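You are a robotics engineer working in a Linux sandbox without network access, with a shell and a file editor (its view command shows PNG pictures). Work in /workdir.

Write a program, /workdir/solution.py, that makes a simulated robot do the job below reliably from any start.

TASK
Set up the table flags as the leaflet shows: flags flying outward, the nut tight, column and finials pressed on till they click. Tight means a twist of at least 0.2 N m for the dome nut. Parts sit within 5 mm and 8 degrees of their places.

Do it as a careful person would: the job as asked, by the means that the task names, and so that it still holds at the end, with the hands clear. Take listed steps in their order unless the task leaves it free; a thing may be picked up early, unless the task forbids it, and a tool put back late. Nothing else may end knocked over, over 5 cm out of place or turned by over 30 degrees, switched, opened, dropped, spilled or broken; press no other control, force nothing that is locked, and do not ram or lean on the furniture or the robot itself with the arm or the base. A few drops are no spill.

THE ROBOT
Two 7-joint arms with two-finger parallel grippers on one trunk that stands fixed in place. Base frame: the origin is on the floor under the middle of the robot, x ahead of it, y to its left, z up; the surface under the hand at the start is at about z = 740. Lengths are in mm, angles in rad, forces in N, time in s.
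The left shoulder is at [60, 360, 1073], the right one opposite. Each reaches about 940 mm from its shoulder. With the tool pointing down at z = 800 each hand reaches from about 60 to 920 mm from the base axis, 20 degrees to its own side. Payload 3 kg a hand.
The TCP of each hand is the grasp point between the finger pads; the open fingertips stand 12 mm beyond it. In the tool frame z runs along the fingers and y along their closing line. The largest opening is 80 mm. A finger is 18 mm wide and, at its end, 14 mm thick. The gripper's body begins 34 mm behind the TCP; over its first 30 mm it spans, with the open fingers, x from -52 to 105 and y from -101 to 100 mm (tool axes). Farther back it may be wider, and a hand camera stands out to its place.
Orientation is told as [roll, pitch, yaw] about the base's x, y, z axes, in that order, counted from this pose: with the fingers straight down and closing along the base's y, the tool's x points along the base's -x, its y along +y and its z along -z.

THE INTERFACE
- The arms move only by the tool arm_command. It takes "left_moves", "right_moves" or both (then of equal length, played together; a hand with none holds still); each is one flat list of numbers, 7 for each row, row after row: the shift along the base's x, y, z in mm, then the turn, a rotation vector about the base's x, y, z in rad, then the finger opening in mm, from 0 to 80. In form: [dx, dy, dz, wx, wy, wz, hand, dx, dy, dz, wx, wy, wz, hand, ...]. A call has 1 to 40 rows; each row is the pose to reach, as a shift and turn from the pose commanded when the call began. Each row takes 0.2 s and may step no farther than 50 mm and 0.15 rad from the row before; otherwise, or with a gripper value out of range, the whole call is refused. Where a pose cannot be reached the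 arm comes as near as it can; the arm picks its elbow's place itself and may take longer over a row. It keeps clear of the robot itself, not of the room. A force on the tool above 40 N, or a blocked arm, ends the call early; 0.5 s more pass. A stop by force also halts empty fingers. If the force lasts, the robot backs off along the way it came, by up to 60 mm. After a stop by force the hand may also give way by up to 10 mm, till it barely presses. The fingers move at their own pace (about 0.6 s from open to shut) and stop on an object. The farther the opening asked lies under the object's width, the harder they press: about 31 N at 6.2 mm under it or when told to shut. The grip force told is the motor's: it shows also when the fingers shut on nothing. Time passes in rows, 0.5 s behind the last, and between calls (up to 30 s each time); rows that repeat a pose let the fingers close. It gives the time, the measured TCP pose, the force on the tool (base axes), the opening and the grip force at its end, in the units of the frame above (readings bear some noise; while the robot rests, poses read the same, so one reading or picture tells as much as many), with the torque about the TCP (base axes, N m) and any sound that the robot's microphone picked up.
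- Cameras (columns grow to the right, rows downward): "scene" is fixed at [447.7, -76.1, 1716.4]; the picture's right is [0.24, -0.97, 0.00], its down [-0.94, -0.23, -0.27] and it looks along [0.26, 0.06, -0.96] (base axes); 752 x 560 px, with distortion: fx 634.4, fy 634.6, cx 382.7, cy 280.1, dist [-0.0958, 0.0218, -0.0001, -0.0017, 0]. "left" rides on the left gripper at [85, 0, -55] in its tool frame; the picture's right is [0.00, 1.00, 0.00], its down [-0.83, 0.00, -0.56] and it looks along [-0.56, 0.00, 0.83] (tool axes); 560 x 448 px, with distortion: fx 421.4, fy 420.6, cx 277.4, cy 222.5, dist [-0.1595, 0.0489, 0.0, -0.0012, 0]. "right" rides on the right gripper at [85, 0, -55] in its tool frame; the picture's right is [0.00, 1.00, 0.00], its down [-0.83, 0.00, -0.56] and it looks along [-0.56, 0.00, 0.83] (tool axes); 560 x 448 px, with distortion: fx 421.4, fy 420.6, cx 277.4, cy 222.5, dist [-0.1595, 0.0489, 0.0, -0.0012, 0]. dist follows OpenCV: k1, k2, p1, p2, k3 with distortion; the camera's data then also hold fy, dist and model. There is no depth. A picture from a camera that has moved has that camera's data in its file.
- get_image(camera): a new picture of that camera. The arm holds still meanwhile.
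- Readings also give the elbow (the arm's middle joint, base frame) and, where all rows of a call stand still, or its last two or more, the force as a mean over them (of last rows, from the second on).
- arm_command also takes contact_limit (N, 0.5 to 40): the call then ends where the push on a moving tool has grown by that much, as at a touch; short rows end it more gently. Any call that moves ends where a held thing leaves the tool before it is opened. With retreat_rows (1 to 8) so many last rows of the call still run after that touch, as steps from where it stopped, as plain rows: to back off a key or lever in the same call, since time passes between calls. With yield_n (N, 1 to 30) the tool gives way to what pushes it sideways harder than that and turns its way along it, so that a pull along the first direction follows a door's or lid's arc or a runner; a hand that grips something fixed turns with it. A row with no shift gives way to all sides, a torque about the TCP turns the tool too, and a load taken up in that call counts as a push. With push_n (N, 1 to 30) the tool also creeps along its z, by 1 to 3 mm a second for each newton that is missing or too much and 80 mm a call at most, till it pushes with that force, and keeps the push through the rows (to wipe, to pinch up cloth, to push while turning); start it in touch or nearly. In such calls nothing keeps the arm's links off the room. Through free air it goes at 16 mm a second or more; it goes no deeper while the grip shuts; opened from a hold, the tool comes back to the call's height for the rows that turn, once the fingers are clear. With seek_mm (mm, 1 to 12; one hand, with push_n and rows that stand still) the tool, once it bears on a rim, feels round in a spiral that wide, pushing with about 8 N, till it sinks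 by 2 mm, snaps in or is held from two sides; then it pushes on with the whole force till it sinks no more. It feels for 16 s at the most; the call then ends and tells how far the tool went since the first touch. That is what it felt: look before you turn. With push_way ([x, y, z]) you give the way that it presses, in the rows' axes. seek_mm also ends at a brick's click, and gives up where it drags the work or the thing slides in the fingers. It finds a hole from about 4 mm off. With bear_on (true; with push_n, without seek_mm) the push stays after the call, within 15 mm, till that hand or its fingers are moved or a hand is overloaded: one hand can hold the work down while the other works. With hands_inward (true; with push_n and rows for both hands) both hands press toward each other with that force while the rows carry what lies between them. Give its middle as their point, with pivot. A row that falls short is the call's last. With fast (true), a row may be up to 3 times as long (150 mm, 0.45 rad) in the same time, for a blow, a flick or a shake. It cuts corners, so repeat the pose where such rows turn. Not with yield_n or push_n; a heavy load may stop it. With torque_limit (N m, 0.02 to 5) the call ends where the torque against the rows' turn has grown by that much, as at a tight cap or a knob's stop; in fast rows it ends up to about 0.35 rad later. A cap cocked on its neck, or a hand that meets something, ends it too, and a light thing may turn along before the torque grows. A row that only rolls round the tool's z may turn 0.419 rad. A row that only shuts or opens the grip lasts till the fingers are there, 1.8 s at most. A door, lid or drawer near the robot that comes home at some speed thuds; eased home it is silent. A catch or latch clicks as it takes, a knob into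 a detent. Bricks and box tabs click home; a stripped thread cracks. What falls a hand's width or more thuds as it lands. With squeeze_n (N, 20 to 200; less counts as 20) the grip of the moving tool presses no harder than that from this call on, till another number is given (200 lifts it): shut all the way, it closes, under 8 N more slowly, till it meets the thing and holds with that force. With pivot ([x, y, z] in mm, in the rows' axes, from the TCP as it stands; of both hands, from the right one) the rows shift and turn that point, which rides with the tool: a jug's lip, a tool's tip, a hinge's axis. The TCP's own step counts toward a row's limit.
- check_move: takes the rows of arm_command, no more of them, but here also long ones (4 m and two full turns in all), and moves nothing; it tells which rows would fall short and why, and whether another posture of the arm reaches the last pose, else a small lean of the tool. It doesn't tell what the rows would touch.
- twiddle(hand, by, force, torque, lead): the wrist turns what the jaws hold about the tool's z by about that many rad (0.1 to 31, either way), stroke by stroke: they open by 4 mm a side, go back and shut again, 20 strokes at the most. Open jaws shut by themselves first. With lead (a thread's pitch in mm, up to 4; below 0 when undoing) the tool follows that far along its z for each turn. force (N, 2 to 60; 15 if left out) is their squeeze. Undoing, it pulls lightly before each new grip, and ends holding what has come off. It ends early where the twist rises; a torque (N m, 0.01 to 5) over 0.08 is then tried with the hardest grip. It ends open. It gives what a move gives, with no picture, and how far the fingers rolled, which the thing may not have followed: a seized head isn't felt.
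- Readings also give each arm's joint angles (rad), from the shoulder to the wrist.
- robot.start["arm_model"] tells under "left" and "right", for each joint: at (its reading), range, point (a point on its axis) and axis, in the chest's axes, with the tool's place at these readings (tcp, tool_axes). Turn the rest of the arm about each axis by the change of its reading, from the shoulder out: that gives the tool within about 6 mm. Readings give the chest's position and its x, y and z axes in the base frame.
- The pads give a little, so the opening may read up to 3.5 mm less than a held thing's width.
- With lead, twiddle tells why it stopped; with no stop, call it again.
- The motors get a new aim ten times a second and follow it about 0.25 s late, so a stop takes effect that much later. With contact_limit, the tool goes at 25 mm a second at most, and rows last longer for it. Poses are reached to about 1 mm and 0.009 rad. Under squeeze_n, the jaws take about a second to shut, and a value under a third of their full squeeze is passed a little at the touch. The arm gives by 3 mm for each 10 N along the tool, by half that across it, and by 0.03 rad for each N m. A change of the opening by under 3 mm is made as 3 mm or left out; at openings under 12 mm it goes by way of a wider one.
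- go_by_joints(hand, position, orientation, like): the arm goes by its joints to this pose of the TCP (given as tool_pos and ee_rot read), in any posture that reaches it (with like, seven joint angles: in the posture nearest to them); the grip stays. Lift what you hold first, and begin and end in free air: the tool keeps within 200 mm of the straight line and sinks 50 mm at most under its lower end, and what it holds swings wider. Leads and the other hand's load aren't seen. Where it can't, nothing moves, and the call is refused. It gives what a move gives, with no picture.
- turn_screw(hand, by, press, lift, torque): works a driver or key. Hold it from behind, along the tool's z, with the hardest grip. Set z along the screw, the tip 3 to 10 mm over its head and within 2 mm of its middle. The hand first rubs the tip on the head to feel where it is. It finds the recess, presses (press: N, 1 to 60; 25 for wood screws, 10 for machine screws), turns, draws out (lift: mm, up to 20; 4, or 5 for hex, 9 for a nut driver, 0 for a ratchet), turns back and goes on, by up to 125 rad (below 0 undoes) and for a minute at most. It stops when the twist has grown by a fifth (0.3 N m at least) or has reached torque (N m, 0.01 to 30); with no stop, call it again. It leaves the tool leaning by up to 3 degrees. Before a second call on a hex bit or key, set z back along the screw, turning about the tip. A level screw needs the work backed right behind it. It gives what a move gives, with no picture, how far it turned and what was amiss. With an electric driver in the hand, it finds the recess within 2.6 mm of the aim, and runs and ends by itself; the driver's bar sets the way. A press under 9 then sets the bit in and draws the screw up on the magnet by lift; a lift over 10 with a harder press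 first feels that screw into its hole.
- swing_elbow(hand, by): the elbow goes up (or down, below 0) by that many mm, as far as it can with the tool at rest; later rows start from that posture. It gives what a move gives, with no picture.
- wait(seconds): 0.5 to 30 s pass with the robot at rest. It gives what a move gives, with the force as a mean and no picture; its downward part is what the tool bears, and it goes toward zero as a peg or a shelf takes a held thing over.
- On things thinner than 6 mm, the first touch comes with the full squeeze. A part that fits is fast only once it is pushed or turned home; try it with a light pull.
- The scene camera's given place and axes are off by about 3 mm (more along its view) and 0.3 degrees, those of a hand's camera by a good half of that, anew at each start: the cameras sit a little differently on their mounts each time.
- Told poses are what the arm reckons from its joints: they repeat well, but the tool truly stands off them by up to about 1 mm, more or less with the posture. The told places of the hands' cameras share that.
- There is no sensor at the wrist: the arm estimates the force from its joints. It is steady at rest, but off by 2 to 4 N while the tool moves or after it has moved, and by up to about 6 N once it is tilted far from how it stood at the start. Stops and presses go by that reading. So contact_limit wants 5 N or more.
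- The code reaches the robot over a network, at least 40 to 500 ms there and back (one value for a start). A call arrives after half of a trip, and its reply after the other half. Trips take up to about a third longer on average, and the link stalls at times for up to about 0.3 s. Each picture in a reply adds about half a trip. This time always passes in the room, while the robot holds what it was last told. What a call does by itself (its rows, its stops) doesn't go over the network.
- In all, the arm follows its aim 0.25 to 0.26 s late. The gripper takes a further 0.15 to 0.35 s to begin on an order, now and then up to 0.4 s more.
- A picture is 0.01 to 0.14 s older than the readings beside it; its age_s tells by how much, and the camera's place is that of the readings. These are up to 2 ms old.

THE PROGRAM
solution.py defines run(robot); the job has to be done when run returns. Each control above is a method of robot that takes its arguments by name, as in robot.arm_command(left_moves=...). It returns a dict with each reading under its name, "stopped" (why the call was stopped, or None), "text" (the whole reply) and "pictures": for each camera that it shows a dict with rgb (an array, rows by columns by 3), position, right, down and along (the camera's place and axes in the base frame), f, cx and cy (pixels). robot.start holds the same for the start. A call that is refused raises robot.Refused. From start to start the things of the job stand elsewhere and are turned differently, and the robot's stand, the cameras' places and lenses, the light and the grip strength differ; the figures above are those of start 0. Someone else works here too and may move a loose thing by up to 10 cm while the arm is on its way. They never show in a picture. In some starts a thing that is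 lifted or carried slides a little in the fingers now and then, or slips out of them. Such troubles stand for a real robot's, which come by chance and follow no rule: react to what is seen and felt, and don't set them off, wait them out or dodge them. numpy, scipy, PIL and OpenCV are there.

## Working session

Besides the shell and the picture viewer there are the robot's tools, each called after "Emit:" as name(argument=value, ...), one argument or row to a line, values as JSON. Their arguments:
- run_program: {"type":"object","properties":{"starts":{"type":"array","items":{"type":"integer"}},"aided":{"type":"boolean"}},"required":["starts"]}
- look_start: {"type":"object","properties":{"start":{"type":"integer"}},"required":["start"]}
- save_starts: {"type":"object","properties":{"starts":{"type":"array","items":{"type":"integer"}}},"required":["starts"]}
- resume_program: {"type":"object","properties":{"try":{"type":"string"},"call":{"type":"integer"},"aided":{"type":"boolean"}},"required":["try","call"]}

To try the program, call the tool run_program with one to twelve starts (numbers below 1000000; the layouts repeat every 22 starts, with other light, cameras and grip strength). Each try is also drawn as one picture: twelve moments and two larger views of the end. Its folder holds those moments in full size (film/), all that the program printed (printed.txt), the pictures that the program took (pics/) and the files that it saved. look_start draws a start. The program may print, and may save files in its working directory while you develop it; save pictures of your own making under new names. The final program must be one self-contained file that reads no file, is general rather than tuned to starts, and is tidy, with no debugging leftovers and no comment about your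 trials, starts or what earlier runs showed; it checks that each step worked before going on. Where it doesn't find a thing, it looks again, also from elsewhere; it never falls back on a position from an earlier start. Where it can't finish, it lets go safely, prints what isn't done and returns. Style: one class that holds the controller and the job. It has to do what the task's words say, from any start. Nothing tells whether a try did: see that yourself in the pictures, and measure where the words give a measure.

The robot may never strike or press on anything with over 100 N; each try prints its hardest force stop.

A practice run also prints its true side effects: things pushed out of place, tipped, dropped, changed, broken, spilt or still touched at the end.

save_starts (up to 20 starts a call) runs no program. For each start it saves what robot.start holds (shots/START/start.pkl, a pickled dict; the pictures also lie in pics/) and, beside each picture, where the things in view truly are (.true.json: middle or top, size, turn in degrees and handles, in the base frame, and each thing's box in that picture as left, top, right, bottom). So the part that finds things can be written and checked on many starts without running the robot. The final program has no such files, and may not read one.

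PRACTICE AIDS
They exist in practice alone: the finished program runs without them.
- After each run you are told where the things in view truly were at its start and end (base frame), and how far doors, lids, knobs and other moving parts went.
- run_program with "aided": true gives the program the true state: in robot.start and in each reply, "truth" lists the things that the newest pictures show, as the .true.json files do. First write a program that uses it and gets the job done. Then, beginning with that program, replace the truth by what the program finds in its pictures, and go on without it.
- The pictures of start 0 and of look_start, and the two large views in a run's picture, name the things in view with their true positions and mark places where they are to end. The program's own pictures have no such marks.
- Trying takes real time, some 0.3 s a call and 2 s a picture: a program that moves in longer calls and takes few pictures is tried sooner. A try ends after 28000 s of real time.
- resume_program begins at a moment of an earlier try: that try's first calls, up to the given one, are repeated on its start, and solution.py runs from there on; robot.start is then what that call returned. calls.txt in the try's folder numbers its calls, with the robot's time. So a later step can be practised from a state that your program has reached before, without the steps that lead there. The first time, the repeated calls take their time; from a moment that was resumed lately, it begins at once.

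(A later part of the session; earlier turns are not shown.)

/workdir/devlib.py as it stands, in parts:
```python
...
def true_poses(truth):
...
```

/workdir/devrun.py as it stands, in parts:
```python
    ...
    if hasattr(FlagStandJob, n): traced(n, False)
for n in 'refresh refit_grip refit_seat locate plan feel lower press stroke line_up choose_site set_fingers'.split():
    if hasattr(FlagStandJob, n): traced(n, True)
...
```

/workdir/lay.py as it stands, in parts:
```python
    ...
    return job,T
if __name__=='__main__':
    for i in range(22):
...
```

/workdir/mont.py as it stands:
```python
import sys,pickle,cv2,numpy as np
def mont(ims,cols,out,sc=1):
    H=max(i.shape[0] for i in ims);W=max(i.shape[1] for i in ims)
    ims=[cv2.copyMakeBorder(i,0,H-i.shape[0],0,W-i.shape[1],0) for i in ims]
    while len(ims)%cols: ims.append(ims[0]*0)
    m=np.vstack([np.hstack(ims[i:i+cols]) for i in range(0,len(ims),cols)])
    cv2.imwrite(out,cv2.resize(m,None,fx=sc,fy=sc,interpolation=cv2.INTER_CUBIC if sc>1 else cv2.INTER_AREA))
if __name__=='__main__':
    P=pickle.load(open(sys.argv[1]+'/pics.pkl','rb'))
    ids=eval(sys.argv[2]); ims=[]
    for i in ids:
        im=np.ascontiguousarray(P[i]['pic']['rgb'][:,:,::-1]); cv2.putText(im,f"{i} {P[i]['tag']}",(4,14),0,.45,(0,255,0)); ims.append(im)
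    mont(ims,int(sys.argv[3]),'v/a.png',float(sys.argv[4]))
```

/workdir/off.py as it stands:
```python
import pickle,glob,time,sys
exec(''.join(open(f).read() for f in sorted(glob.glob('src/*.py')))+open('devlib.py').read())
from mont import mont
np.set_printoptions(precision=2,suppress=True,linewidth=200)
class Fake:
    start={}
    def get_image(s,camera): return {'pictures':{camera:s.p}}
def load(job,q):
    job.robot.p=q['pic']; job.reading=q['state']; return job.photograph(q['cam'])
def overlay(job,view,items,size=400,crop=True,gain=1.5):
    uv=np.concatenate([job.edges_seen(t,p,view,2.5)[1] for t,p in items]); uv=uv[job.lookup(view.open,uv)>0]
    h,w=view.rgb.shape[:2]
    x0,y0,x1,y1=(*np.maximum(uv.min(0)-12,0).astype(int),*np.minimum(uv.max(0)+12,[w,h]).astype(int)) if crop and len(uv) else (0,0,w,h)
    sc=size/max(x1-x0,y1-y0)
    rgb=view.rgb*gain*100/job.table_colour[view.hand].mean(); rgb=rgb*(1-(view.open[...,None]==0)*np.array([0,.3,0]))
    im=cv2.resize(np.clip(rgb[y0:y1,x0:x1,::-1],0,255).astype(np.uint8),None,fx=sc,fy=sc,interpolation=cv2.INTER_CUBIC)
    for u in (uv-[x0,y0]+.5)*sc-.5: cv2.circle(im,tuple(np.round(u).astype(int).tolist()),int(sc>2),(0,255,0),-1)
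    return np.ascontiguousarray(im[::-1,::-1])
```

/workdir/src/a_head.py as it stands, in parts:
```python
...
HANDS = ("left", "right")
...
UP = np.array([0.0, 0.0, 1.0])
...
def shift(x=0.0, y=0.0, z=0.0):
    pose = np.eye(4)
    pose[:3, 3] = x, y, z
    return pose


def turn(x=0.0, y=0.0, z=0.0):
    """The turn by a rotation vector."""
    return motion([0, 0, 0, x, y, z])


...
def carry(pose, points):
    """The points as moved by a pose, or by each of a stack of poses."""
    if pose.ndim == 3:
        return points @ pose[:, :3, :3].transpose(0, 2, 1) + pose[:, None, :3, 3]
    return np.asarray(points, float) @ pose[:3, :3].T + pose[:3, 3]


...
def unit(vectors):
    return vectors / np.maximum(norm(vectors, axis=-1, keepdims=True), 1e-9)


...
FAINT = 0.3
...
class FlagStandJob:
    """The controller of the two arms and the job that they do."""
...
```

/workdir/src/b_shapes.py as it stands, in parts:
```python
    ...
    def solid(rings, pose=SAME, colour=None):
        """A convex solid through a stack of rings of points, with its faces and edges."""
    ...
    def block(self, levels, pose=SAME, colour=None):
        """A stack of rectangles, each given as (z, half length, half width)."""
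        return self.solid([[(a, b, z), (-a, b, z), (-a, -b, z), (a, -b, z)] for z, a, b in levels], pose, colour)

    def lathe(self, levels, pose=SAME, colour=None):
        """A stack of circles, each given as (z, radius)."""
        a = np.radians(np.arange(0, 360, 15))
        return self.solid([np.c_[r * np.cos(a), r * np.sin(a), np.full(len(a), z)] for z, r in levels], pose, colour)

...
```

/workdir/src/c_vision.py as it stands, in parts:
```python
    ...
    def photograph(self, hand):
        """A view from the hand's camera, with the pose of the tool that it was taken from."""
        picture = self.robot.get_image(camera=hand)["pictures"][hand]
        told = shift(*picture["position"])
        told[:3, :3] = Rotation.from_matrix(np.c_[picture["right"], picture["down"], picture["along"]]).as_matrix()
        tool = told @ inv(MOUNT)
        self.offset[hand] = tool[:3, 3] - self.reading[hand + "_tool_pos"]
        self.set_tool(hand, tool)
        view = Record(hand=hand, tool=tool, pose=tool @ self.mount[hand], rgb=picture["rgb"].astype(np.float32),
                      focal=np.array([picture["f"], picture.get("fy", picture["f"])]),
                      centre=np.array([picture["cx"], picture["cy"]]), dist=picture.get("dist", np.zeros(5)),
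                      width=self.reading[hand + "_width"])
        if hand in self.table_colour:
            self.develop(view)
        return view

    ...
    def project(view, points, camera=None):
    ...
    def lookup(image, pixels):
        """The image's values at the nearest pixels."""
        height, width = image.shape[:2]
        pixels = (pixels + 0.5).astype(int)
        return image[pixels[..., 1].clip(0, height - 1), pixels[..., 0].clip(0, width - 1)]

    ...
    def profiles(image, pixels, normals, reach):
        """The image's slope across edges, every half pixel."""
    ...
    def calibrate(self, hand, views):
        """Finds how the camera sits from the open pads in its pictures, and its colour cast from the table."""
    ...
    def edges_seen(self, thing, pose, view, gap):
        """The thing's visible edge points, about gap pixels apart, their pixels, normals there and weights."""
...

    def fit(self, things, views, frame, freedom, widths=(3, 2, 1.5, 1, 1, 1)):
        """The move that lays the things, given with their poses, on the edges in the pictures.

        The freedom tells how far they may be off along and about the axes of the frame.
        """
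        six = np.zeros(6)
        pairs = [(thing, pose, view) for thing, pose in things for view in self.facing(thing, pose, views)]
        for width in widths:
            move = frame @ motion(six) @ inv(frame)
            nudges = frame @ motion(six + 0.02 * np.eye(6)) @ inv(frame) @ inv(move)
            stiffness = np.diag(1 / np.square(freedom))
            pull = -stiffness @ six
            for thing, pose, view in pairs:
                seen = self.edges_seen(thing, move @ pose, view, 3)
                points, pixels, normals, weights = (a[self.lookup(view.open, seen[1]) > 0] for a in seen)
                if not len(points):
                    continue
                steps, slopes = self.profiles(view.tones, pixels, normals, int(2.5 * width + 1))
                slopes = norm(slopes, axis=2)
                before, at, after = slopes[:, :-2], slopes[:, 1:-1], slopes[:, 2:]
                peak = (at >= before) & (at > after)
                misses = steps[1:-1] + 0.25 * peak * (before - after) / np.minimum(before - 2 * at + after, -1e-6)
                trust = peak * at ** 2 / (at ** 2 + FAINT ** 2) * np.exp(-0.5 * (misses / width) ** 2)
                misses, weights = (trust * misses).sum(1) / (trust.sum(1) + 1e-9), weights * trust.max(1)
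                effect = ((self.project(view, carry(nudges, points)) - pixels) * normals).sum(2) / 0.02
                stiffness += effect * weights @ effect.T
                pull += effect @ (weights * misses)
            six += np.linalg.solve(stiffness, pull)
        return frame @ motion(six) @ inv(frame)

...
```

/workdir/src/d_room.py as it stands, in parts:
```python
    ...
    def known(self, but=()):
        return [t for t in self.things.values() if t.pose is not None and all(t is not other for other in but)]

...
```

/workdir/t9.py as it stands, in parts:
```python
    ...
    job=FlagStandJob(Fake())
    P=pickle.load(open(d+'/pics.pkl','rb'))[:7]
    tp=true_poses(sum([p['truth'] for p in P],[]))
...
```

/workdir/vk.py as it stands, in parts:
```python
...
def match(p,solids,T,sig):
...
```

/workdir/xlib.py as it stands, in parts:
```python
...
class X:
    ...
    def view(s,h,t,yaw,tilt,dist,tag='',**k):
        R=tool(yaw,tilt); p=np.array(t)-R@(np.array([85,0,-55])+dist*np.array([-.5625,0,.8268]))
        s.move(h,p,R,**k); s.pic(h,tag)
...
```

```bash
cd /workdir && d=$(ls -d runs/* | tail -1); grep -v set_fingers $d/log.txt | cut -c1-190 | head -150
```

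```text
[0 p0 t0] survey()
[0 p0 t0] sweep()
    [21 p8 t51] locate(leaflet, [rec,rec]) -> True 1.8s
    [21 p8 t51] locate(base, [rec,rec]) -> True 4.3s base s=0.64 err [-0.7  0.3  0.1] -0.3
    [21 p8 t51] locate(left flag, [rec,rec]) -> True 1.1s left flag s=0.70 err [-0.3  0.  -0.7] -0.3
    [21 p8 t51] locate(right flag, [rec,rec]) -> True 1.2s right flag s=0.66 err [-0.9 -0.8  2.1] 0.3
    [21 p8 t51] locate(left holder, [rec,rec]) -> True 1.4s
    [21 p8 t51] locate(right holder, [rec,rec]) -> True 1.2s right holder s=0.55 err [-1.4  0.5  1.4] 0.3
    [21 p8 t51] refresh(left pole, [rec,rec], [778.9 205.5 750.3]/-108) -> True  left pole s=0.43 err [ 0.2 -0.5 -1. ] -0.2
    [21 p8 t51] locate(left pole, [rec,rec]) -> True  left pole s=0.43 err [ 0.2 -0.5 -1. ] -0.2
    [21 p8 t51] refresh(right pole, [rec,rec], [ 696.9 -142.2  753.1]/-104) -> True  right pole s=0.40 err [-0.6 -0.1  1.7] 0.3
    [21 p8 t51] locate(right pole, [rec,rec]) -> True  right pole s=0.40 err [-0.6 -0.1  1.7] 0.3
    [21 p8 t51] refresh(sign, [rec,rec], [697.9 279.5 750.1]/-108) -> True  sign s=0.63 err [-0.5  0.1 -2.3] -0.1
    [21 p8 t51] locate(sign, [rec,rec]) -> True  sign s=0.63 err [-0.5  0.1 -2.3] -0.1
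    [21 p8 t51] locate(yoke, [rec,rec]) -> True  yoke s=0.68 err [-0.8 -0.1  0.5] 0.6
    [21 p8 t51] locate(left finial, [rec,rec]) -> True  left finial s=0.55 err [-0.4 -0.4 -1.6] 0.1
    [21 p8 t51] locate(right finial, [rec,rec]) -> True  right finial s=0.53 err [-0.7 -0.2 -1.6] 0.5
    [21 p8 t51] locate(nut, [rec,rec]) -> True  nut s=0.41 err [-0.5 -0.2 -3. ] -0.1
    [21 p8 t51] locate(column, [rec,rec]) -> True 1.1s column s=0.38 err [-0.8  0.1 -0.4] -0.3
[21 p8 t51] place_base()
    [21 p8 t51] plan(left pole, [[742.   89.1 808.6]/90]) -> plan(left,1.7,tilt 0) 
    [21 p8 t51] plan(right pole, [[742.   -0.5 808.6]/-90]) -> plan(right,1.9,tilt 0) 
    [21 p8 t51] plan(left flag, [[742.  109.9 906.4]/90]) -> plan(left,5.5,tilt 0) 
    [21 p8 t51] plan(right flag, [[742.  -21.3 906.4]/-90]) -> plan(right,6.7,tilt 0) 
    [21 p8 t51] plan(sign, [[697.   44.3 758. ]/-90]) -> plan(left,12.4,tilt 10) 
    [21 p8 t51] plan(left pole, [[710.  110.7 808.6]/105]) -> plan(left,1.6,tilt 0) 
    [21 p8 t51] plan(right pole, [[733.2  24.2 808.6]/-75]) -> plan(right,3.4,tilt 10) 
    [21 p8 t51] plan(left flag, [[704.6 130.8 906.4]/105]) -> plan(left,5.2,tilt 0) 
    [21 p8 t51] plan(right flag, [[738.6   4.1 906.4]/-75]) -> plan(right,9.0,tilt 0) 
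    [21 p8 t51] plan(sign, [[678.1  55.8 758. ]/-75]) -> plan(left,17.4,tilt 10) 
    [21 p8 t51] plan(left pole, [[742.  109.1 808.6]/90]) -> plan(left,1.7,tilt 0) 
    [21 p8 t51] plan(right pole, [[742.   19.5 808.6]/-90]) -> plan(right,2.5,tilt 0) 
    [21 p8 t51] plan(left flag, [[742.  129.9 906.4]/90]) -> plan(left,5.5,tilt 0) 
    [21 p8 t51] plan(right flag, [[742.   -1.3 906.4]/-90]) -> plan(right,7.2,tilt 0) 
    [21 p8 t51] plan(sign, [[697.   64.3 758. ]/-90]) -> None 
    [21 p8 t51] plan(left pole, [[698.   89.1 808.6]/120]) -> plan(left,1.5,tilt 0) 
    [21 p8 t51] plan(right pole, [[742.8  11.5 808.6]/-60]) -> plan(right,5.5,tilt 10) 
    [21 p8 t51] plan(left flag, [[687.6 107.1 906.4]/120]) -> plan(left,7.3,tilt 0) 
    [21 p8 t51] plan(right flag, [[753.2  -6.5 906.4]/-60]) -> None 
    [21 p8 t51] plan(left pole, [[730.   90.7 808.6]/105]) -> plan(left,1.6,tilt 0) 
    [21 p8 t51] plan(right pole, [[753.2   4.2 808.6]/-75]) -> plan(right,4.1,tilt 10) 
    [21 p8 t51] plan(left flag, [[724.6 110.8 906.4]/105]) -> plan(left,5.2,tilt 0) 
    [21 p8 t51] plan(right flag, [[758.6 -15.9 906.4]/-75]) -> plan(right,16.1,tilt 20) 
    [21 p8 t51] plan(sign, [[698.1  35.8 758. ]/-75]) -> plan(left,11.7,tilt 10) 
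    [21 p8 t51] plan(left pole, [[730.  110.7 808.6]/105]) -> plan(left,1.6,tilt 0) 
    [21 p8 t51] plan(right pole, [[753.2  24.2 808.6]/-75]) -> plan(right,4.7,tilt 10) 
    [21 p8 t51] plan(left flag, [[724.6 130.8 906.4]/105]) -> plan(left,5.4,tilt 0) 
    [21 p8 t51] plan(right flag, [[758.6   4.1 906.4]/-75]) -> None 
    [21 p8 t51] plan(left pole, [[742.   69.1 808.6]/90]) -> plan(left,1.7,tilt 0) 
    [21 p8 t51] plan(right pole, [[742.  -20.5 808.6]/-90]) -> plan(right,1.3,tilt 0) 
    [21 p8 t51] plan(left flag, [[742.   89.9 906.4]/90]) -> plan(left,5.5,tilt 0) 
    [21 p8 t51] plan(right flag, [[742.  -41.3 906.4]/-90]) -> plan(right,6.2,tilt 0) 
    [21 p8 t51] plan(sign, [[697.   24.3 758. ]/-90]) -> plan(left,5.4,tilt 0) 
    [21 p8 t51] plan(left pole, [[698.  109.1 808.6]/120]) -> plan(left,1.5,tilt 0) 
    [21 p8 t51] plan(right pole, [[742.8  31.5 808.6]/-60]) -> plan(right,5.8,tilt 20) 
    [21 p8 t51] plan(left flag, [[687.6 127.1 906.4]/120]) -> plan(left,12.9,tilt 10) 
    [21 p8 t51] plan(right flag, [[753.2  13.5 906.4]/-60]) -> None 
    [21 p8 t51] plan(left pole, [[718.   89.1 808.6]/120]) -> plan(left,1.5,tilt 0) 
    [21 p8 t51] plan(right pole, [[762.8  11.5 808.6]/-60]) -> plan(right,6.4,tilt 20) 
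    [21 p8 t51] plan(left flag, [[707.6 107.1 906.4]/120]) -> plan(left,4.9,tilt 0) 
    [21 p8 t51] plan(right flag, [[773.2  -6.5 906.4]/-60]) -> None 
    [21 p8 t51] plan(left pole, [[702.   89.1 808.6]/90]) -> plan(left,1.7,tilt 0) 
    [21 p8 t51] plan(right pole, [[702.   -0.5 808.6]/-90]) -> plan(right,0.9,tilt 0) 
    [21 p8 t51] plan(left flag, [[702.  109.9 906.4]/90]) -> plan(left,5.4,tilt 0) 
    [21 p8 t51] plan(right flag, [[702.  -21.3 906.4]/-90]) -> plan(right,4.9,tilt 0) 
    [21 p8 t51] plan(sign, [[657.   44.3 758. ]/-90]) -> plan(left,13.6,tilt 10) 
    [21 p8 t51] choose_site() -> [730.   24.3 740. ]/-90 8.1s
    [21 p8 t51] plan(base, [[730.   24.3 740. ]/-90], [left]) -> None 
    [21 p8 t51] plan(base, [[730.   24.3 740. ]/-90], [left]) -> None 
    [21 p8 t51] plan(base, [[730.   24.3 740. ]/-90], [left]) -> None 
    [21 p8 t51] plan(base, [[730.   24.3 740. ]/-90], [left]) -> None 
    [21 p8 t51] plan(base, [[730.   24.3 740. ]/-90], [left]) -> plan(left,10.1,tilt 10) 
    [21 p8 t51] plan(base, [[730.   24.3 740. ]/-90], [left]) -> None 
    [21 p8 t51] plan(base, [[730.   24.3 740. ]/-90], [left]) -> plan(left,5.5,tilt 10) 
    [21 p8 t51] plan(base, [[730.   24.3 740. ]/-90], [left]) -> None 
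    [21 p8 t51] plan(base, [[730.   24.3 740. ]/-90], [left]) -> None 
    [21 p8 t51] plan(base, [[730.   24.3 740. ]/-90], [left]) -> None 
    [21 p8 t51] plan(base, [[730.   24.3 740. ]/-90], [left]) -> None 
    [21 p8 t51] plan(base, [[730.   24.3 740. ]/-90], [left]) -> plan(left,8.3,tilt 10) 
    [21 p8 t51] plan(base, [[730.   24.3 740. ]/-90], [left]) -> plan(left,12.4,tilt 20) 
    [21 p8 t51] plan(base, [[730.   24.3 740. ]/-90], [left]) -> None 
    [21 p8 t51] plan(base, [[730.   24.3 740. ]/-90], [left]) -> None 
    [21 p8 t51] plan(base, [[730.   24.3 740. ]/-90], [left]) -> None 
    [21 p8 t51] plan(base, [[730.   24.3 740. ]/-90], [left]) -> None 
    [21 p8 t51] plan(base, [[730.   24.3 740. ]/-90], [left]) -> None 
    [21 p8 t51] plan(base, [[730.   24.3 740. ]/-90], [left]) -> None 
    [21 p8 t51] plan(base, [[730.   24.3 740. ]/-90], [left]) -> plan(left,9.6,tilt 20) 
    [21 p8 t51] plan(base, [[730.   24.3 740. ]/-90], [left]) -> None 
    [21 p8 t51] plan(base, [[730.   24.3 740. ]/-90], [left]) -> None 
    [21 p8 t51] plan(base, [[730.   24.3 740. ]/-90], [left]) -> None 
    [21 p8 t51] plan(base, [[730.   24.3 740. ]/-90], [left]) -> None 
    [21 p8 t51] plan(base, [[730.   24.3 740. ]/-90], [left]) -> None 
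    [21 p8 t51] plan(base, [[730.   24.3 740. ]/-90], [left]) -> None 
    [21 p8 t51] plan(base, [[730.   24.3 740. ]/-90], [left]) -> None 
    [21 p8 t51] plan(base, [[730.   24.3 740. ]/-90], [left]) -> None 
    [21 p8 t51] plan(base, [[730.   24.3 740. ]/-90], [left]) -> None 
    [21 p8 t51] plan(base, [[730.   24.3 740. ]/-90], [left]) -> None 
    [21 p8 t51] plan(base, [[730.   24.3 740. ]/-90], [left]) -> None 
    [21 p8 t51] plan(base, [[730.   24.3 740. ]/-90], [left]) -> None 
    [21 p8 t51] plan(base, [[730.   24.3 740. ]/-90], [left]) -> None 
    [21 p8 t51] plan(base, [[730.   24.3 740. ]/-90], [left]) -> None 
    [21 p8 t51] plan(base, [[730.   24.3 740. ]/-90], [left]) -> None 
    [21 p8 t51] plan(base, [[730.   24.3 740. ]/-90], [left]) -> None 
    [21 p8 t51] plan(base, [[730.   24.3 740. ]/-90], [left]) -> None 
    [21 p8 t51] plan(base, [[730.   24.3 740. ]/-90], [left]) -> None 
    [21 p8 t51] plan(base, [[730.   24.3 740. ]/-90], [left]) -> None 
    [21 p8 t51] plan(base, [[730.   24.3 740. ]/-90], [left]) -> None 
    [21 p8 t51] plan(base, [[730.   24.3 740. ]/-90], [left]) -> None 
    [21 p8 t51] plan(base, [[730.   24.3 740. ]/-90], [left]) -> None 
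    [21 p8 t51] plan(base, [[730.   24.3 740. ]/-90], [left]) -> None 
    [21 p8 t51] plan(base, [[730.   24.3 740. ]/-90], [left]) -> None 
    [21 p8 t51] plan(base, [[730.   24.3 740. ]/-90], [right]) -> None 
    [21 p8 t51] plan(base, [[730.   24.3 740. ]/-90], [right]) -> None 
    [21 p8 t51] plan(base, [[730.   24.3 740. ]/-90], [right]) -> None 
    [21 p8 t51] plan(base, [[730.   24.3 740. ]/-90], [right]) -> None 
    [21 p8 t51] plan(base, [[730.   24.3 740. ]/-90], [right]) -> None 
    [21 p8 t51] plan(base, [[730.   24.3 740. ]/-90], [right]) -> None 
    [21 p8 t51] plan(base, [[730.   24.3 740. ]/-90], [right]) -> plan(right,10.1,tilt 10) 
    [21 p8 t51] plan(base, [[730.   24.3 740. ]/-90], [right]) -> None 
    [21 p8 t51] plan(base, [[730.   24.3 740. ]/-90], [right]) -> None 
    [21 p8 t51] plan(base, [[730.   24.3 740. ]/-90], [right]) -> None 
    [21 p8 t51] plan(base, [[730.   24.3 740. ]/-90], [right]) -> None 
    [21 p8 t51] plan(base, [[730.   24.3 740. ]/-90], [right]) -> plan(right,12.3,tilt 10) 
    [21 p8 t51] plan(base, [[730.   24.3 740. ]/-90], [right]) -> None 
    [21 p8 t51] plan(base, [[730.   24.3 740. ]/-90], [right]) -> None 
    [21 p8 t51] plan(base, [[730.   24.3 740. ]/-90], [right]) -> None 
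    [21 p8 t51] plan(base, [[730.   24.3 740. ]/-90], [right]) -> None 
    [21 p8 t51] plan(base, [[730.   24.3 740. ]/-90], [right]) -> plan(right,22.8,tilt 20) 
    [21 p8 t51] plan(base, [[730.   24.3 740. ]/-90], [right]) -> None 
    [21 p8 t51] plan(base, [[730.   24.3 740. ]/-90], [right]) -> None 
    [21 p8 t51] plan(base, [[730.   24.3 740. ]/-90], [right]) -> plan(right,11.9,tilt 20) 
    [21 p8 t51] plan(base, [[730.   24.3 740. ]/-90], [right]) -> None 
    [21 p8 t51] plan(base, [[730.   24.3 740. ]/-90], [right]) -> None 
    [21 p8 t51] plan(base, [[730.   24.3 740. ]/-90], [right]) -> None 
    [21 p8 t51] plan(base, [[730.   24.3 740. ]/-90], [right]) -> None 
    [21 p8 t51] plan(base, [[730.   24.3 740. ]/-90], [right]) -> None 
    [21 p8 t51] plan(base, [[730.   24.3 740. ]/-90], [right]) -> None 
    [21 p8 t51] plan(base, [[730.   24.3 740. ]/-90], [right]) -> None 
    [21 p8 t51] plan(base, [[730.   24.3 740. ]/-90], [right]) -> plan(right,13.9,tilt 30) 
    [21 p8 t51] plan(base, [[730.   24.3 740. ]/-90], [right]) -> None 
    [21 p8 t51] plan(base, [[730.   24.3 740. ]/-90], [right]) -> None 
    [21 p8 t51] plan(base, [[730.   24.3 740. ]/-90], [right]) -> None 
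    [21 p8 t51] plan(base, [[730.   24.3 740. ]/-90], [right]) -> None 
    [21 p8 t51] plan(base, [[730.   24.3 740. ]/-90], [right]) -> None 
    [21 p8 t51] plan(base, [[730.   24.3 740. ]/-90], [right]) -> None 
    [21 p8 t51] plan(base, [[730.   24.3 740. ]/-90], [right]) -> None 
    [21 p8 t51] plan(base, [[730.   24.3 740. ]/-90], [right]) -> None 
    [21 p8 t51] plan(base, [[730.   24.3 740. ]/-90], [right]) -> None 
    [21 p8 t51] plan(base, [[730.   24.3 740. ]/-90], [right]) -> None 
    [21 p8 t51] plan(base, [[730.   24.3 740. ]/-90], [right]) -> None 
```

```bash
cd /workdir && sed -i 's/locate plan feel/locate feel/' devrun.py; d=$(ls -d runs/* | tail -1); grep -v "set_fingers\| plan(\|feel(\|   !" $d/log.txt | cut -c1-190 | sed -n '21,62p'
```

```text
    [21 p8 t51] choose_site() -> [730.   24.3 740. ]/-90 8.1s
    [26 p9 t92] refresh(base, [rec]) -> True  base s=0.42 err [-0.6  0.2 -1.1] -0.0
    [28 p10 t94] refresh(base, [rec,rec]) -> True  base s=0.41 err [-0.5  0.  -1.2] -0.2
[31 p10 t99] put_down(left, base, [730.   24.3 740. ]/-90, 804.00)
[33 p10 t103] let_go(left, 34, [-8.1  0.1 44.3])
    [36 p11 t106] refresh(base, [rec]) -> True  base s=0.45 err [-0.5  0.  -1.3] -0.3
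[36 p11 t106] place_base()
[36 p11 t106] install(column)
    [40 p12 t112] refresh(column, [rec]) -> True  column s=0.43 err [ 0.6 -0.1 -0.7] -0.2
    [42 p13 t114] refresh(column, [rec,rec]) -> True  column s=0.44 err [ 0.5 -0.2 -0.7] -0.1
[45 p13 t120] insert(left, column, [ 0.  0. -0.]/90)
    [50 p15 t128] refit_grip(left, column, [rec,rec]) -> False  column s=0.47 err [ 1.1 -0.1 -0.7] -0.1 [-1.2, -0.5, -0.4] 0.11 19.5 42.1 [741.4  39.9 821.1]
    [50 p15 t128] refresh(base, [rec,rec]) -> True  base s=0.51 err [ 0.5 -0.1 -2. ] -0.2
    [45 p13 t120] line_up(left, column, [ 0.  0. -0.]/90) -> [742.5  23.9 756.2]/-0 1.3s [-1.2, -0.5, -0.4] 0.11 19.5 42.1 [741.4  39.9 821.1]
    [50 p15 t128] lower(left, column, [742.5  23.9 756.2]/-0) -> 2.94  [3.1, -1.1, 0.8] 0.18 19.5 42.1 [742.7  23.7 795.9]
    [56 p15 t138] press(left, column, [742.5  23.9 756.2]/-0, 30) -> True  [2.5, 2.8, 16.1] 0.16 19.5 42.3 [743.2  23.9 794.7]
[64 p15 t144] let_go(left, 46, [-0.7 -0.1 42. ])
    [67 p16 t148] refresh(column, [rec]) -> True  column s=0.34 err [ 0.8 -0.1 -0.5] 0.3
[67 p16 t148] install(yoke)
    [70 p17 t152] refresh(yoke, [rec]) -> True  yoke s=0.73 err [-0.5  0.2  0.2] 0.5
    [72 p18 t154] refresh(yoke, [rec,rec]) -> True  yoke s=0.72 err [-0.8  0.4  0.6] 0.5
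[75 p18 t160] insert(left, yoke, [0. 0. 0.]/0)
    [81 p20 t169] refit_grip(left, yoke, [rec,rec]) -> False  yoke s=0.58 err [-0.   1.1  0.2] 0.0 [-0.7, 1.3, -0.7] 0.1 19.5 42.2 [757.   42.1 849.8]
    [81 p20 t169] refresh(base, [rec,rec]) -> True  base s=0.56 err [-0.3 -1.5 -1.9] -0.1
    [75 p18 t160] line_up(left, yoke, [0. 0. 0.]/0) -> [741.1  22.6 801.3]/-90  [-0.7, 1.3, -0.7] 0.1 19.5 42.2 [757.   42.1 849.8]
    [81 p20 t169] lower(left, yoke, [741.1  22.6 801.3]/-90) -> 12.70  [-1.5, 1.4, 1.7] 0.24 19.5 42.1 [741.2  40.9 827.8]
    [86 p20 t178] press(left, yoke, [741.1  22.6 801.3]/-90, 8) -> False  [-1.2, 0.9, 8.6] 0.23 19.5 41.5 [741.2  40.9 827.7]
    [92 p20 t183] lower(left, yoke, [741.1  21.3 801.3]/-90) -> 22.76  [-1.4, -0.3, -0.2] 0.21 19.5 42.0 [741.1  39.5 837.8]
    [96 p20 t188] press(left, yoke, [741.1  21.3 801.3]/-90, 8) -> False  [-3.5, 1.7, 6.8] 0.2 19.5 42.2 [741.1  39.4 837.7]
    [102 p20 t194] lower(left, yoke, [741.1  23.9 801.3]/-90) -> 11.43  [-0.2, 1.7, 1.3] 0.3 19.5 42.1 [741.5  42.6 826.5]
    [107 p20 t201] press(left, yoke, [741.1  23.9 801.3]/-90, 8) -> False  [-1.4, 4.6, 8.6] 0.27 19.5 41.9 [742.1  42.8 817.1]
[121 p20 t212] let_go(left, 44, [-0.6  0.1 42. ])
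    [124 p21 t216] refresh(yoke, [rec]) -> True  yoke s=0.69 err [ 0.1  0.2 -0.6] -0.1
[124 p21 t216] install(nut)
    [128 p22 t222] refresh(nut, [rec]) -> False  nut s=0.00 err [44.5 45.8 -3. ] -0.1
[128 p22 t222] survey()
[128 p22 t222] sweep()
    [149 p30 t274] refresh(leaflet, [rec,rec]) -> True 
    [149 p30 t274] locate(leaflet, [rec,rec]) -> True 
    [149 p30 t274] refresh(base, [rec,rec]) -> True  base s=0.64 err [-0.6 -0.2 -1.3] -0.4
    [149 p30 t274] locate(base, [rec,rec]) -> True  base s=0.64 err [-0.6 -0.2 -1.3] -0.4
    [149 p30 t274] refresh(left flag, [rec,rec]) -> True  left flag s=0.71 err [-0.4  0.2 -1.2] -0.2
```

```bash
cd /workdir && d=$(ls -d runs/* | tail -1); grep -v "set_fingers\| plan(\|feel(\|   !\|locate\|t274" $d/log.txt | cut -c1-170 | sed -n '58,78p'
cat > ov.py <<'EOF'
from off import *
# usage: ov.py RUN ids [names] : overlays with the poses as they stood at the next picture
def setup(d):
    P=pickle.load(open(d+'/pics.pkl','rb')); f=Fake(); f.start=P[0]['state']; job=FlagStandJob(f)
    V=[load(job,q) for q in P[:8]]
    for h in HANDS: job.calibrate(h,[v for v in V if v.hand==h])
    return job,P,V
def at(job,P,i,nxt=1):
    q=P[i]; v=load(job,q); n=P[min(i+nxt,len(P)-1)]
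    for k,t in job.things.items(): t.pose=(q if k in(q['held'],n['held']) else n)['poses'][k]
    return v
if __name__=='__main__':
    d=glob.glob('runs/'+sys.argv[1]+'*')[-1]; job,P,V=setup(d); ims=[]
    for x in eval(sys.argv[2]):
        i,names=(x,None) if isinstance(x,int) else (x[0],x[1:])
        v=at(job,P,i); im=overlay(job,v,[(t,t.pose) for t in job.known() if not names or t.name in names],int(sys.argv[4]),bool(names),1.3)
        cv2.putText(im,f"{i} {P[i]['tag']}",(4,14),0,.5,(0,255,255)); ims.append(im)
    mont(ims,int(sys.argv[3]),'v/a.png')
EOF
python3 ov.py 016 "[9,14,19,31,32,33]" 3 560
```

```text
    [209 p34 t357] lower(left, nut, [739.7  23.1 812.8]/-90) -> 9.03  [-0.9, 1.2, 0.7] 0.28 24.6 41.9 [739.3  23.7 837. ]
    [213 p34 t362] press(left, nut, [739.7  23.1 812.8]/-90, 8) -> False  [-2.7, 1.8, 8.1] 0.26 24.6 42.2 [739.3  23.7 836.9]
    [223 p36 t371] refit_grip(left, nut, [rec,rec]) -> False  nut s=0.34 err [0.  0.9 1.1] -0.1 [-1.8, 2.0, -1.8] 0.1 24.6 41.7 [757.   23.5 850.2]
    [223 p36 t371] refresh(base, [rec,rec]) -> True  base s=0.56 err [-1.2 -1.6 -2.2] -0.3
    [219 p34 t367] line_up(left, nut, [ 0. -0.  0.]/-0) -> [737.   21.1 813. ]/-90  [-1.8, 2.0, -1.8] 0.1 24.6 41.7 [757.   23.5 850.2]
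    [223 p36 t371] lower(left, nut, [737.   21.1 813. ]/-90) -> 11.67  [-0.5, 0.7, 0.8] 0.19 24.6 42.0 [737.5  20.9 839.8]
    [227 p36 t377] press(left, nut, [737.   21.1 813. ]/-90, 8) -> False  [-1.5, 1.3, 10.3] 0.2 24.6 41.9 [738.   20.7 839.7]
    [235 p36 t384] lower(left, nut, [737.   18.5 813. ]/-90) -> 11.70  [-1.1, 1.7, 1.1] 0.15 24.6 41.3 [736.6  17.9 839.8]
    [239 p36 t388] press(left, nut, [737.   18.5 813. ]/-90, 8) -> False  [-1.4, 1.4, 8.6] 0.15 24.6 41.8 [736.7  17.7 839.7]
    [246 p36 t394] lower(left, nut, [737.   23.7 813. ]/-90) -> 8.55  [-1.5, 2.1, -0.6] 0.1 24.6 41.9 [738.2  23.8 836.7]
    [251 p36 t401] press(left, nut, [737.   23.7 813. ]/-90, 8) -> False  [-5.7, 4.0, 10.3] 0.06 24.6 41.8 [738.3  23.8 836.6]
    [258 p36 t407] lower(left, nut, [738.4  19.7 813. ]/-90) -> 11.47  [-1.6, 0.3, 1.5] 0.15 24.6 41.4 [738.2  19.3 839.6]
    [262 p36 t412] press(left, nut, [738.4  19.7 813. ]/-90, 8) -> False  [-1.5, 0.4, 9.4] 0.15 24.6 42.1 [738.7  18.9 839.6]
    [269 p36 t418] lower(left, nut, [735.6  22.5 813. ]/-90) -> 11.60  [0.2, -0.5, 0.3] 0.14 24.6 42.4 [735.5  21.7 839.7]
    [273 p36 t423] press(left, nut, [735.6  22.5 813. ]/-90, 8) -> False  [-0.1, 0.1, 8.2] 0.13 24.6 42.2 [735.9  21.8 839.4]
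Traceback (most recent call last):
  File "solution.py", line 1273, in run
    try: job.run()
         ~~~~~~~^^
  File "solution.py", line 1185, in run
    if step():
```

View /workdir/v/a.png

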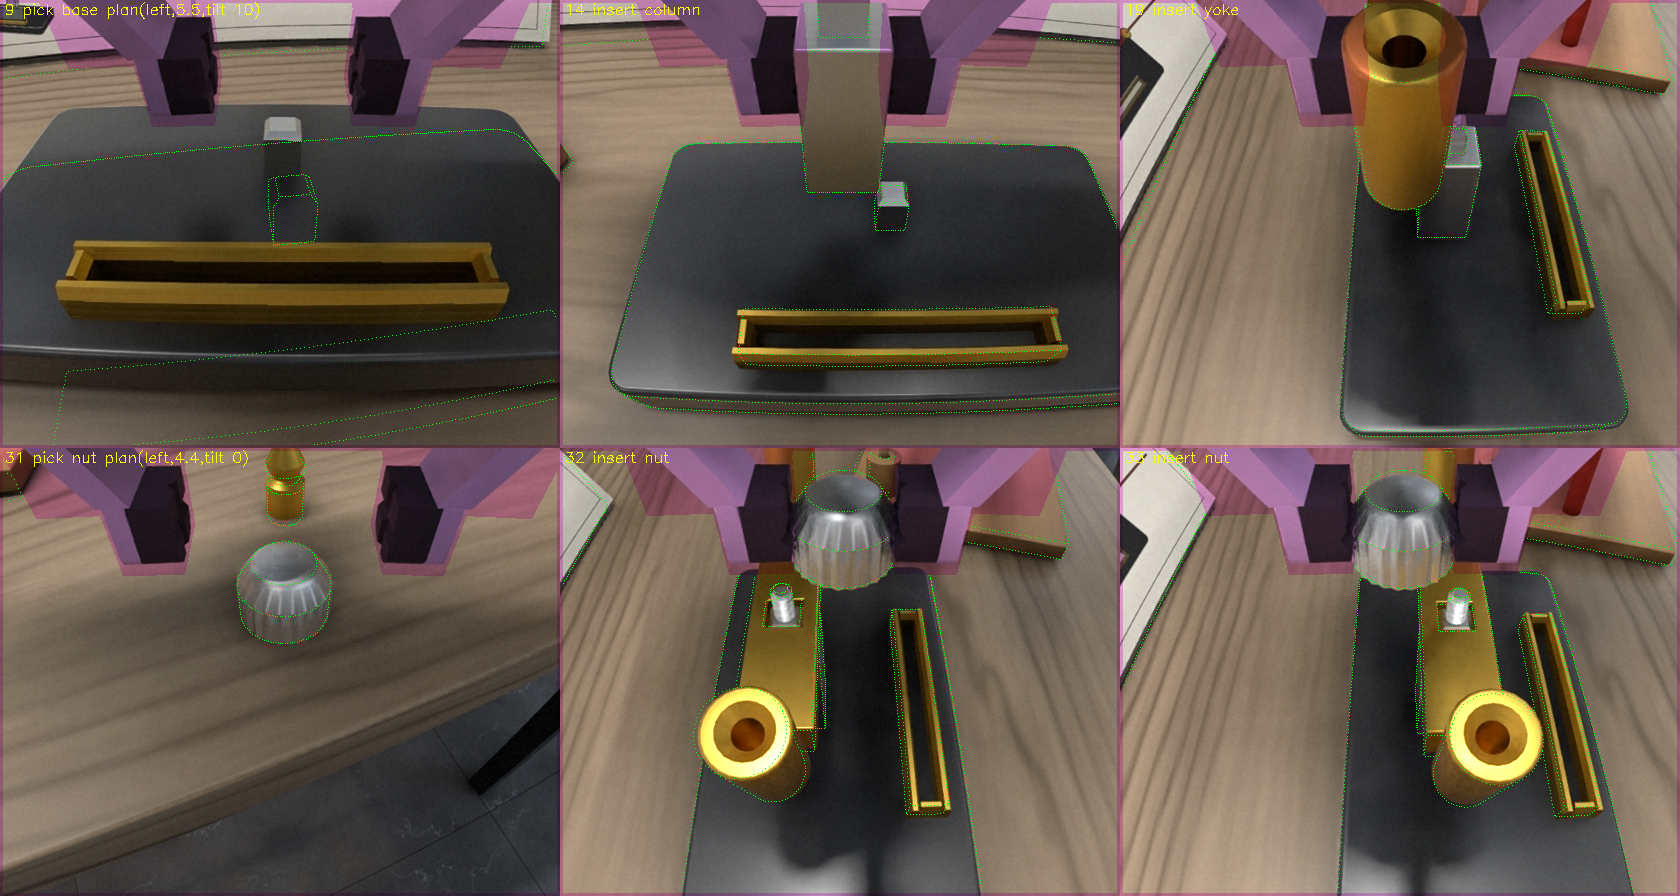

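```bash
cd /workdir && python3 - <<'EOF'
s=open('src/c_vision.py').read()
a=s.index("                steps, slopes = self.profiles(view.tones"); b=s.index("                effect = ((self.project(view, carry(nudges")
s=s[:a]+'''                misses, trust = self.match(view, pixels, normals, width)
                weights = weights * trust
'''+s[b:]
s=s.replace('''    def fit(self''','''    def match(self, view, pixels, normals, width):
        """How far the picture's edges are from the pixels, within about that width, and how far to trust it."""
        steps, slopes = self.profiles(view.tones, pixels, normals, int(2.5 * width + 1))
        slopes = norm(slopes, axis=2)
        before, at, after = slopes[:, :-2], slopes[:, 1:-1], slopes[:, 2:]
        peak = (at >= before) & (at > after)
        misses = steps[1:-1] + 0.25 * peak * (before - after) / np.minimum(before - 2 * at + after, -1e-6)
        trust = peak * at ** 2 / (at ** 2 + FAINT ** 2) * np.exp(-0.5 * (misses / width) ** 2)
        return (trust * misses).sum(1) / (trust.sum(1) + 1e-9), trust.max(1)

    def fit(self''')
open('src/c_vision.py','w').write(s)
EOF
cat > ba.py <<'EOF'
from ov import *
def rplate(job,levels):
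    a = np.radians(np.concatenate([np.linspace(0, 90, 6) + 90 * k for k in range(4)]))
    c = np.repeat([(1, 1), (-1, 1), (-1, -1), (1, -1)], 6, 0) * [77,42]
    return job.solid([np.c_[c+r*np.c_[np.cos(a),np.sin(a)],np.full(24,z)] for z,r in levels])
M={'base':([1.5,44,6.2,44.3,7.3,11.5,-33,12,3.5,.01],lambda j,p:[rplate(j,[(p[9],8),(18-p[0],8),(18-.3*p[0],8-.3*p[0]),(18,8-p[0])]),j.block([(0,5,5),(p[7],5,5),(14,p[8],p[8])],shift(0,12,18)),j.block([(0,p[1],p[2]),(p[5],p[3],p[4])],shift(0,p[6],18))]),
 'nut':([12.8,11,17.8,8.3,19.6,12.8],lambda j,p:[j.lathe([(0,p[0]),(p[1],p[5])]),j.lathe([(p[1],p[5]),(p[2],p[3]),(p[4],1)])]),
 'finial':([6.5,13,15,4.3,19.5,7,31,.8],lambda j,p:[j.lathe([(0,p[0]),(p[1],p[0]),(p[2],p[3])]),j.lathe([(p[2],p[3]),(p[4],p[5]),(p[6],p[7])])]),
 'column':([10,45,5,53,55,3.5,3,65],lambda j,p:[j.block([(0,p[0],p[0]),(p[1],p[0],p[0])]),j.block([(p[1],p[2],p[2]),(p[3],p[2],p[2]),(p[4],p[5],p[5])]),j.lathe([(p[4],p[6]),(p[7],p[6]),(66,2)])]),
 'yoke':([38,10,12,5.3,44,1.7,8,38],lambda j,p:[j.block([(0,p[0],p[1]),(p[2],p[0],p[1])]),j.block([(11,p[3],p[3]),(p[2]+.05,p[3],p[3])])]+[j.lathe([(0,p[6]),(p[7],p[6])],turn(z=a)@shift(p[4],0,p[5])@turn(y=12)) for a in(0,180)])}
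def fine(job,t,T,v):
    seen=job.edges_seen(t,T,v,2); _,px,n,w=(a[job.lookup(v.open,seen[1])>0] for a in seen)
    return (job.match(v,px,n,.8)[1]*w).sum()/w.sum() if len(px)>20 else 0
def gather(kind,pats):
    D=[]
    for d in sorted(sum([glob.glob('runs/'+p+'*') for p in pats],[])):
        P=[p for p in pickle.load(open(d+'/pics.pkl','rb')) if p['cam']!='scene']; f=Fake(); f.start=P[0]['state']; job=FlagStandJob(f)
        V=[load(job,q) for q in P[:8] if q['state'][q['cam']+'_width']>79]
        for h in HANDS: job.calibrate(h,[v for v in V if v.hand==h])
        t=[t for t in job.things.values() if t.kind==kind][0]
        for q in P:
            for T in true_poses(q['truth']).get(kind,[]):
                if abs(T[2,3]-740)<1.1 and norm(q['pic']['position']-T[:3,3])<(240 if kind=='base' else 190) and q.get('held')!=t.name:
                    T[2,3]=740; D.append([job,t,T,load(job,q),T.copy(),q.get('poses',{})])
    return D
if __name__=='__main__':
  for kind in sys.argv[1].split(','):
    D=gather(kind,sys.argv[2:])[:30]; p,mk=M[kind]; p=np.array(p,float)
    def total(p,refit=None):
        sol=mk(D[0][0],p); s=0
        for d in D:
            job,t,T,v,T0,poses=d; t.solids=sol
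            for k,o in job.things.items(): o.pose=poses.get(k) if o.kind!=kind else None
            if refit: T=d[2]=job.fit([(t,T)],[v],T,(20,20,refit,.01,.01,20),(4,3,2,1.5,1,1) if T is d[4] or it==0 else (1,1))@T
            s+=fine(job,t,T,v)
        return s/len(D)
    for it,step in enumerate((.4,.3,.2,.2,.1,.1)):
        best=total(p,.001 if kind!='base' else 1)
        for i in range(len(p)):
            for sg in(1,-1):
                q=p.copy(); q[i]+=sg*step; s=total(q)
                if s>best: best,p=s,q; break
    print(kind,len(D),round(best,3),p)
    E=np.array([(d[2]-d[4])[:3,3]@np.c_[(u:=unit((d[4]-d[3].pose)[:3,3]*[1,1,0])),np.cross(UP,u),UP] for d in D]); print('  away,side,z',E.mean(0),E.std(0))
    for _ in range(3): total(p,5)
    E=np.array([(d[2]-d[4])[2,3] for d in D]); print('  free z',E.mean().round(2),E.std().round(2))
EOF
(timeout 550 python3 ba.py base,yoke 013 016 &  timeout 550 python3 ba.py nut,finial,column 013 016; wait)
```

```text
nut 11 0.264 [13.2 11.7 18.   8.5 19.6 13.2]
  away,side,z [-0.4  -0.31  0.  ] [0.56 0.39 0.  ]
  free z -0.01 0.5
finial 26 0.389 [ 6.9 12.4 14.5  4.5 19.3  6.7 31.3  0.8]
  away,side,z [-0.51 -0.17 -0.  ] [0.86 0.48 0.  ]
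  free z -0.4 0.69
column 6 0.549 [ 9.8 44.5  5.  53.9 55.8  3.5  2.9 64.3]
  away,side,z [-0.34  0.17 -0.  ] [0.26 0.44 0.  ]
  free z 0.37 0.44
base 15 0.627 [  1.4   44.5    6.3   44.1    7.4   10.5  -32.9   12.4    3.7    0.01]
  away,side,z [ 0.04 -0.33 -0.8 ] [1.13 0.69 0.88]
  free z -0.78 0.87
yoke 13 0.405 [37.7 10.  11.4  5.2 44.   1.7  8.4 37.6]
  away,side,z [-0.16 -0.02 -0.  ] [0.31 0.18 0.  ]
  free z -0.03 0.19
```

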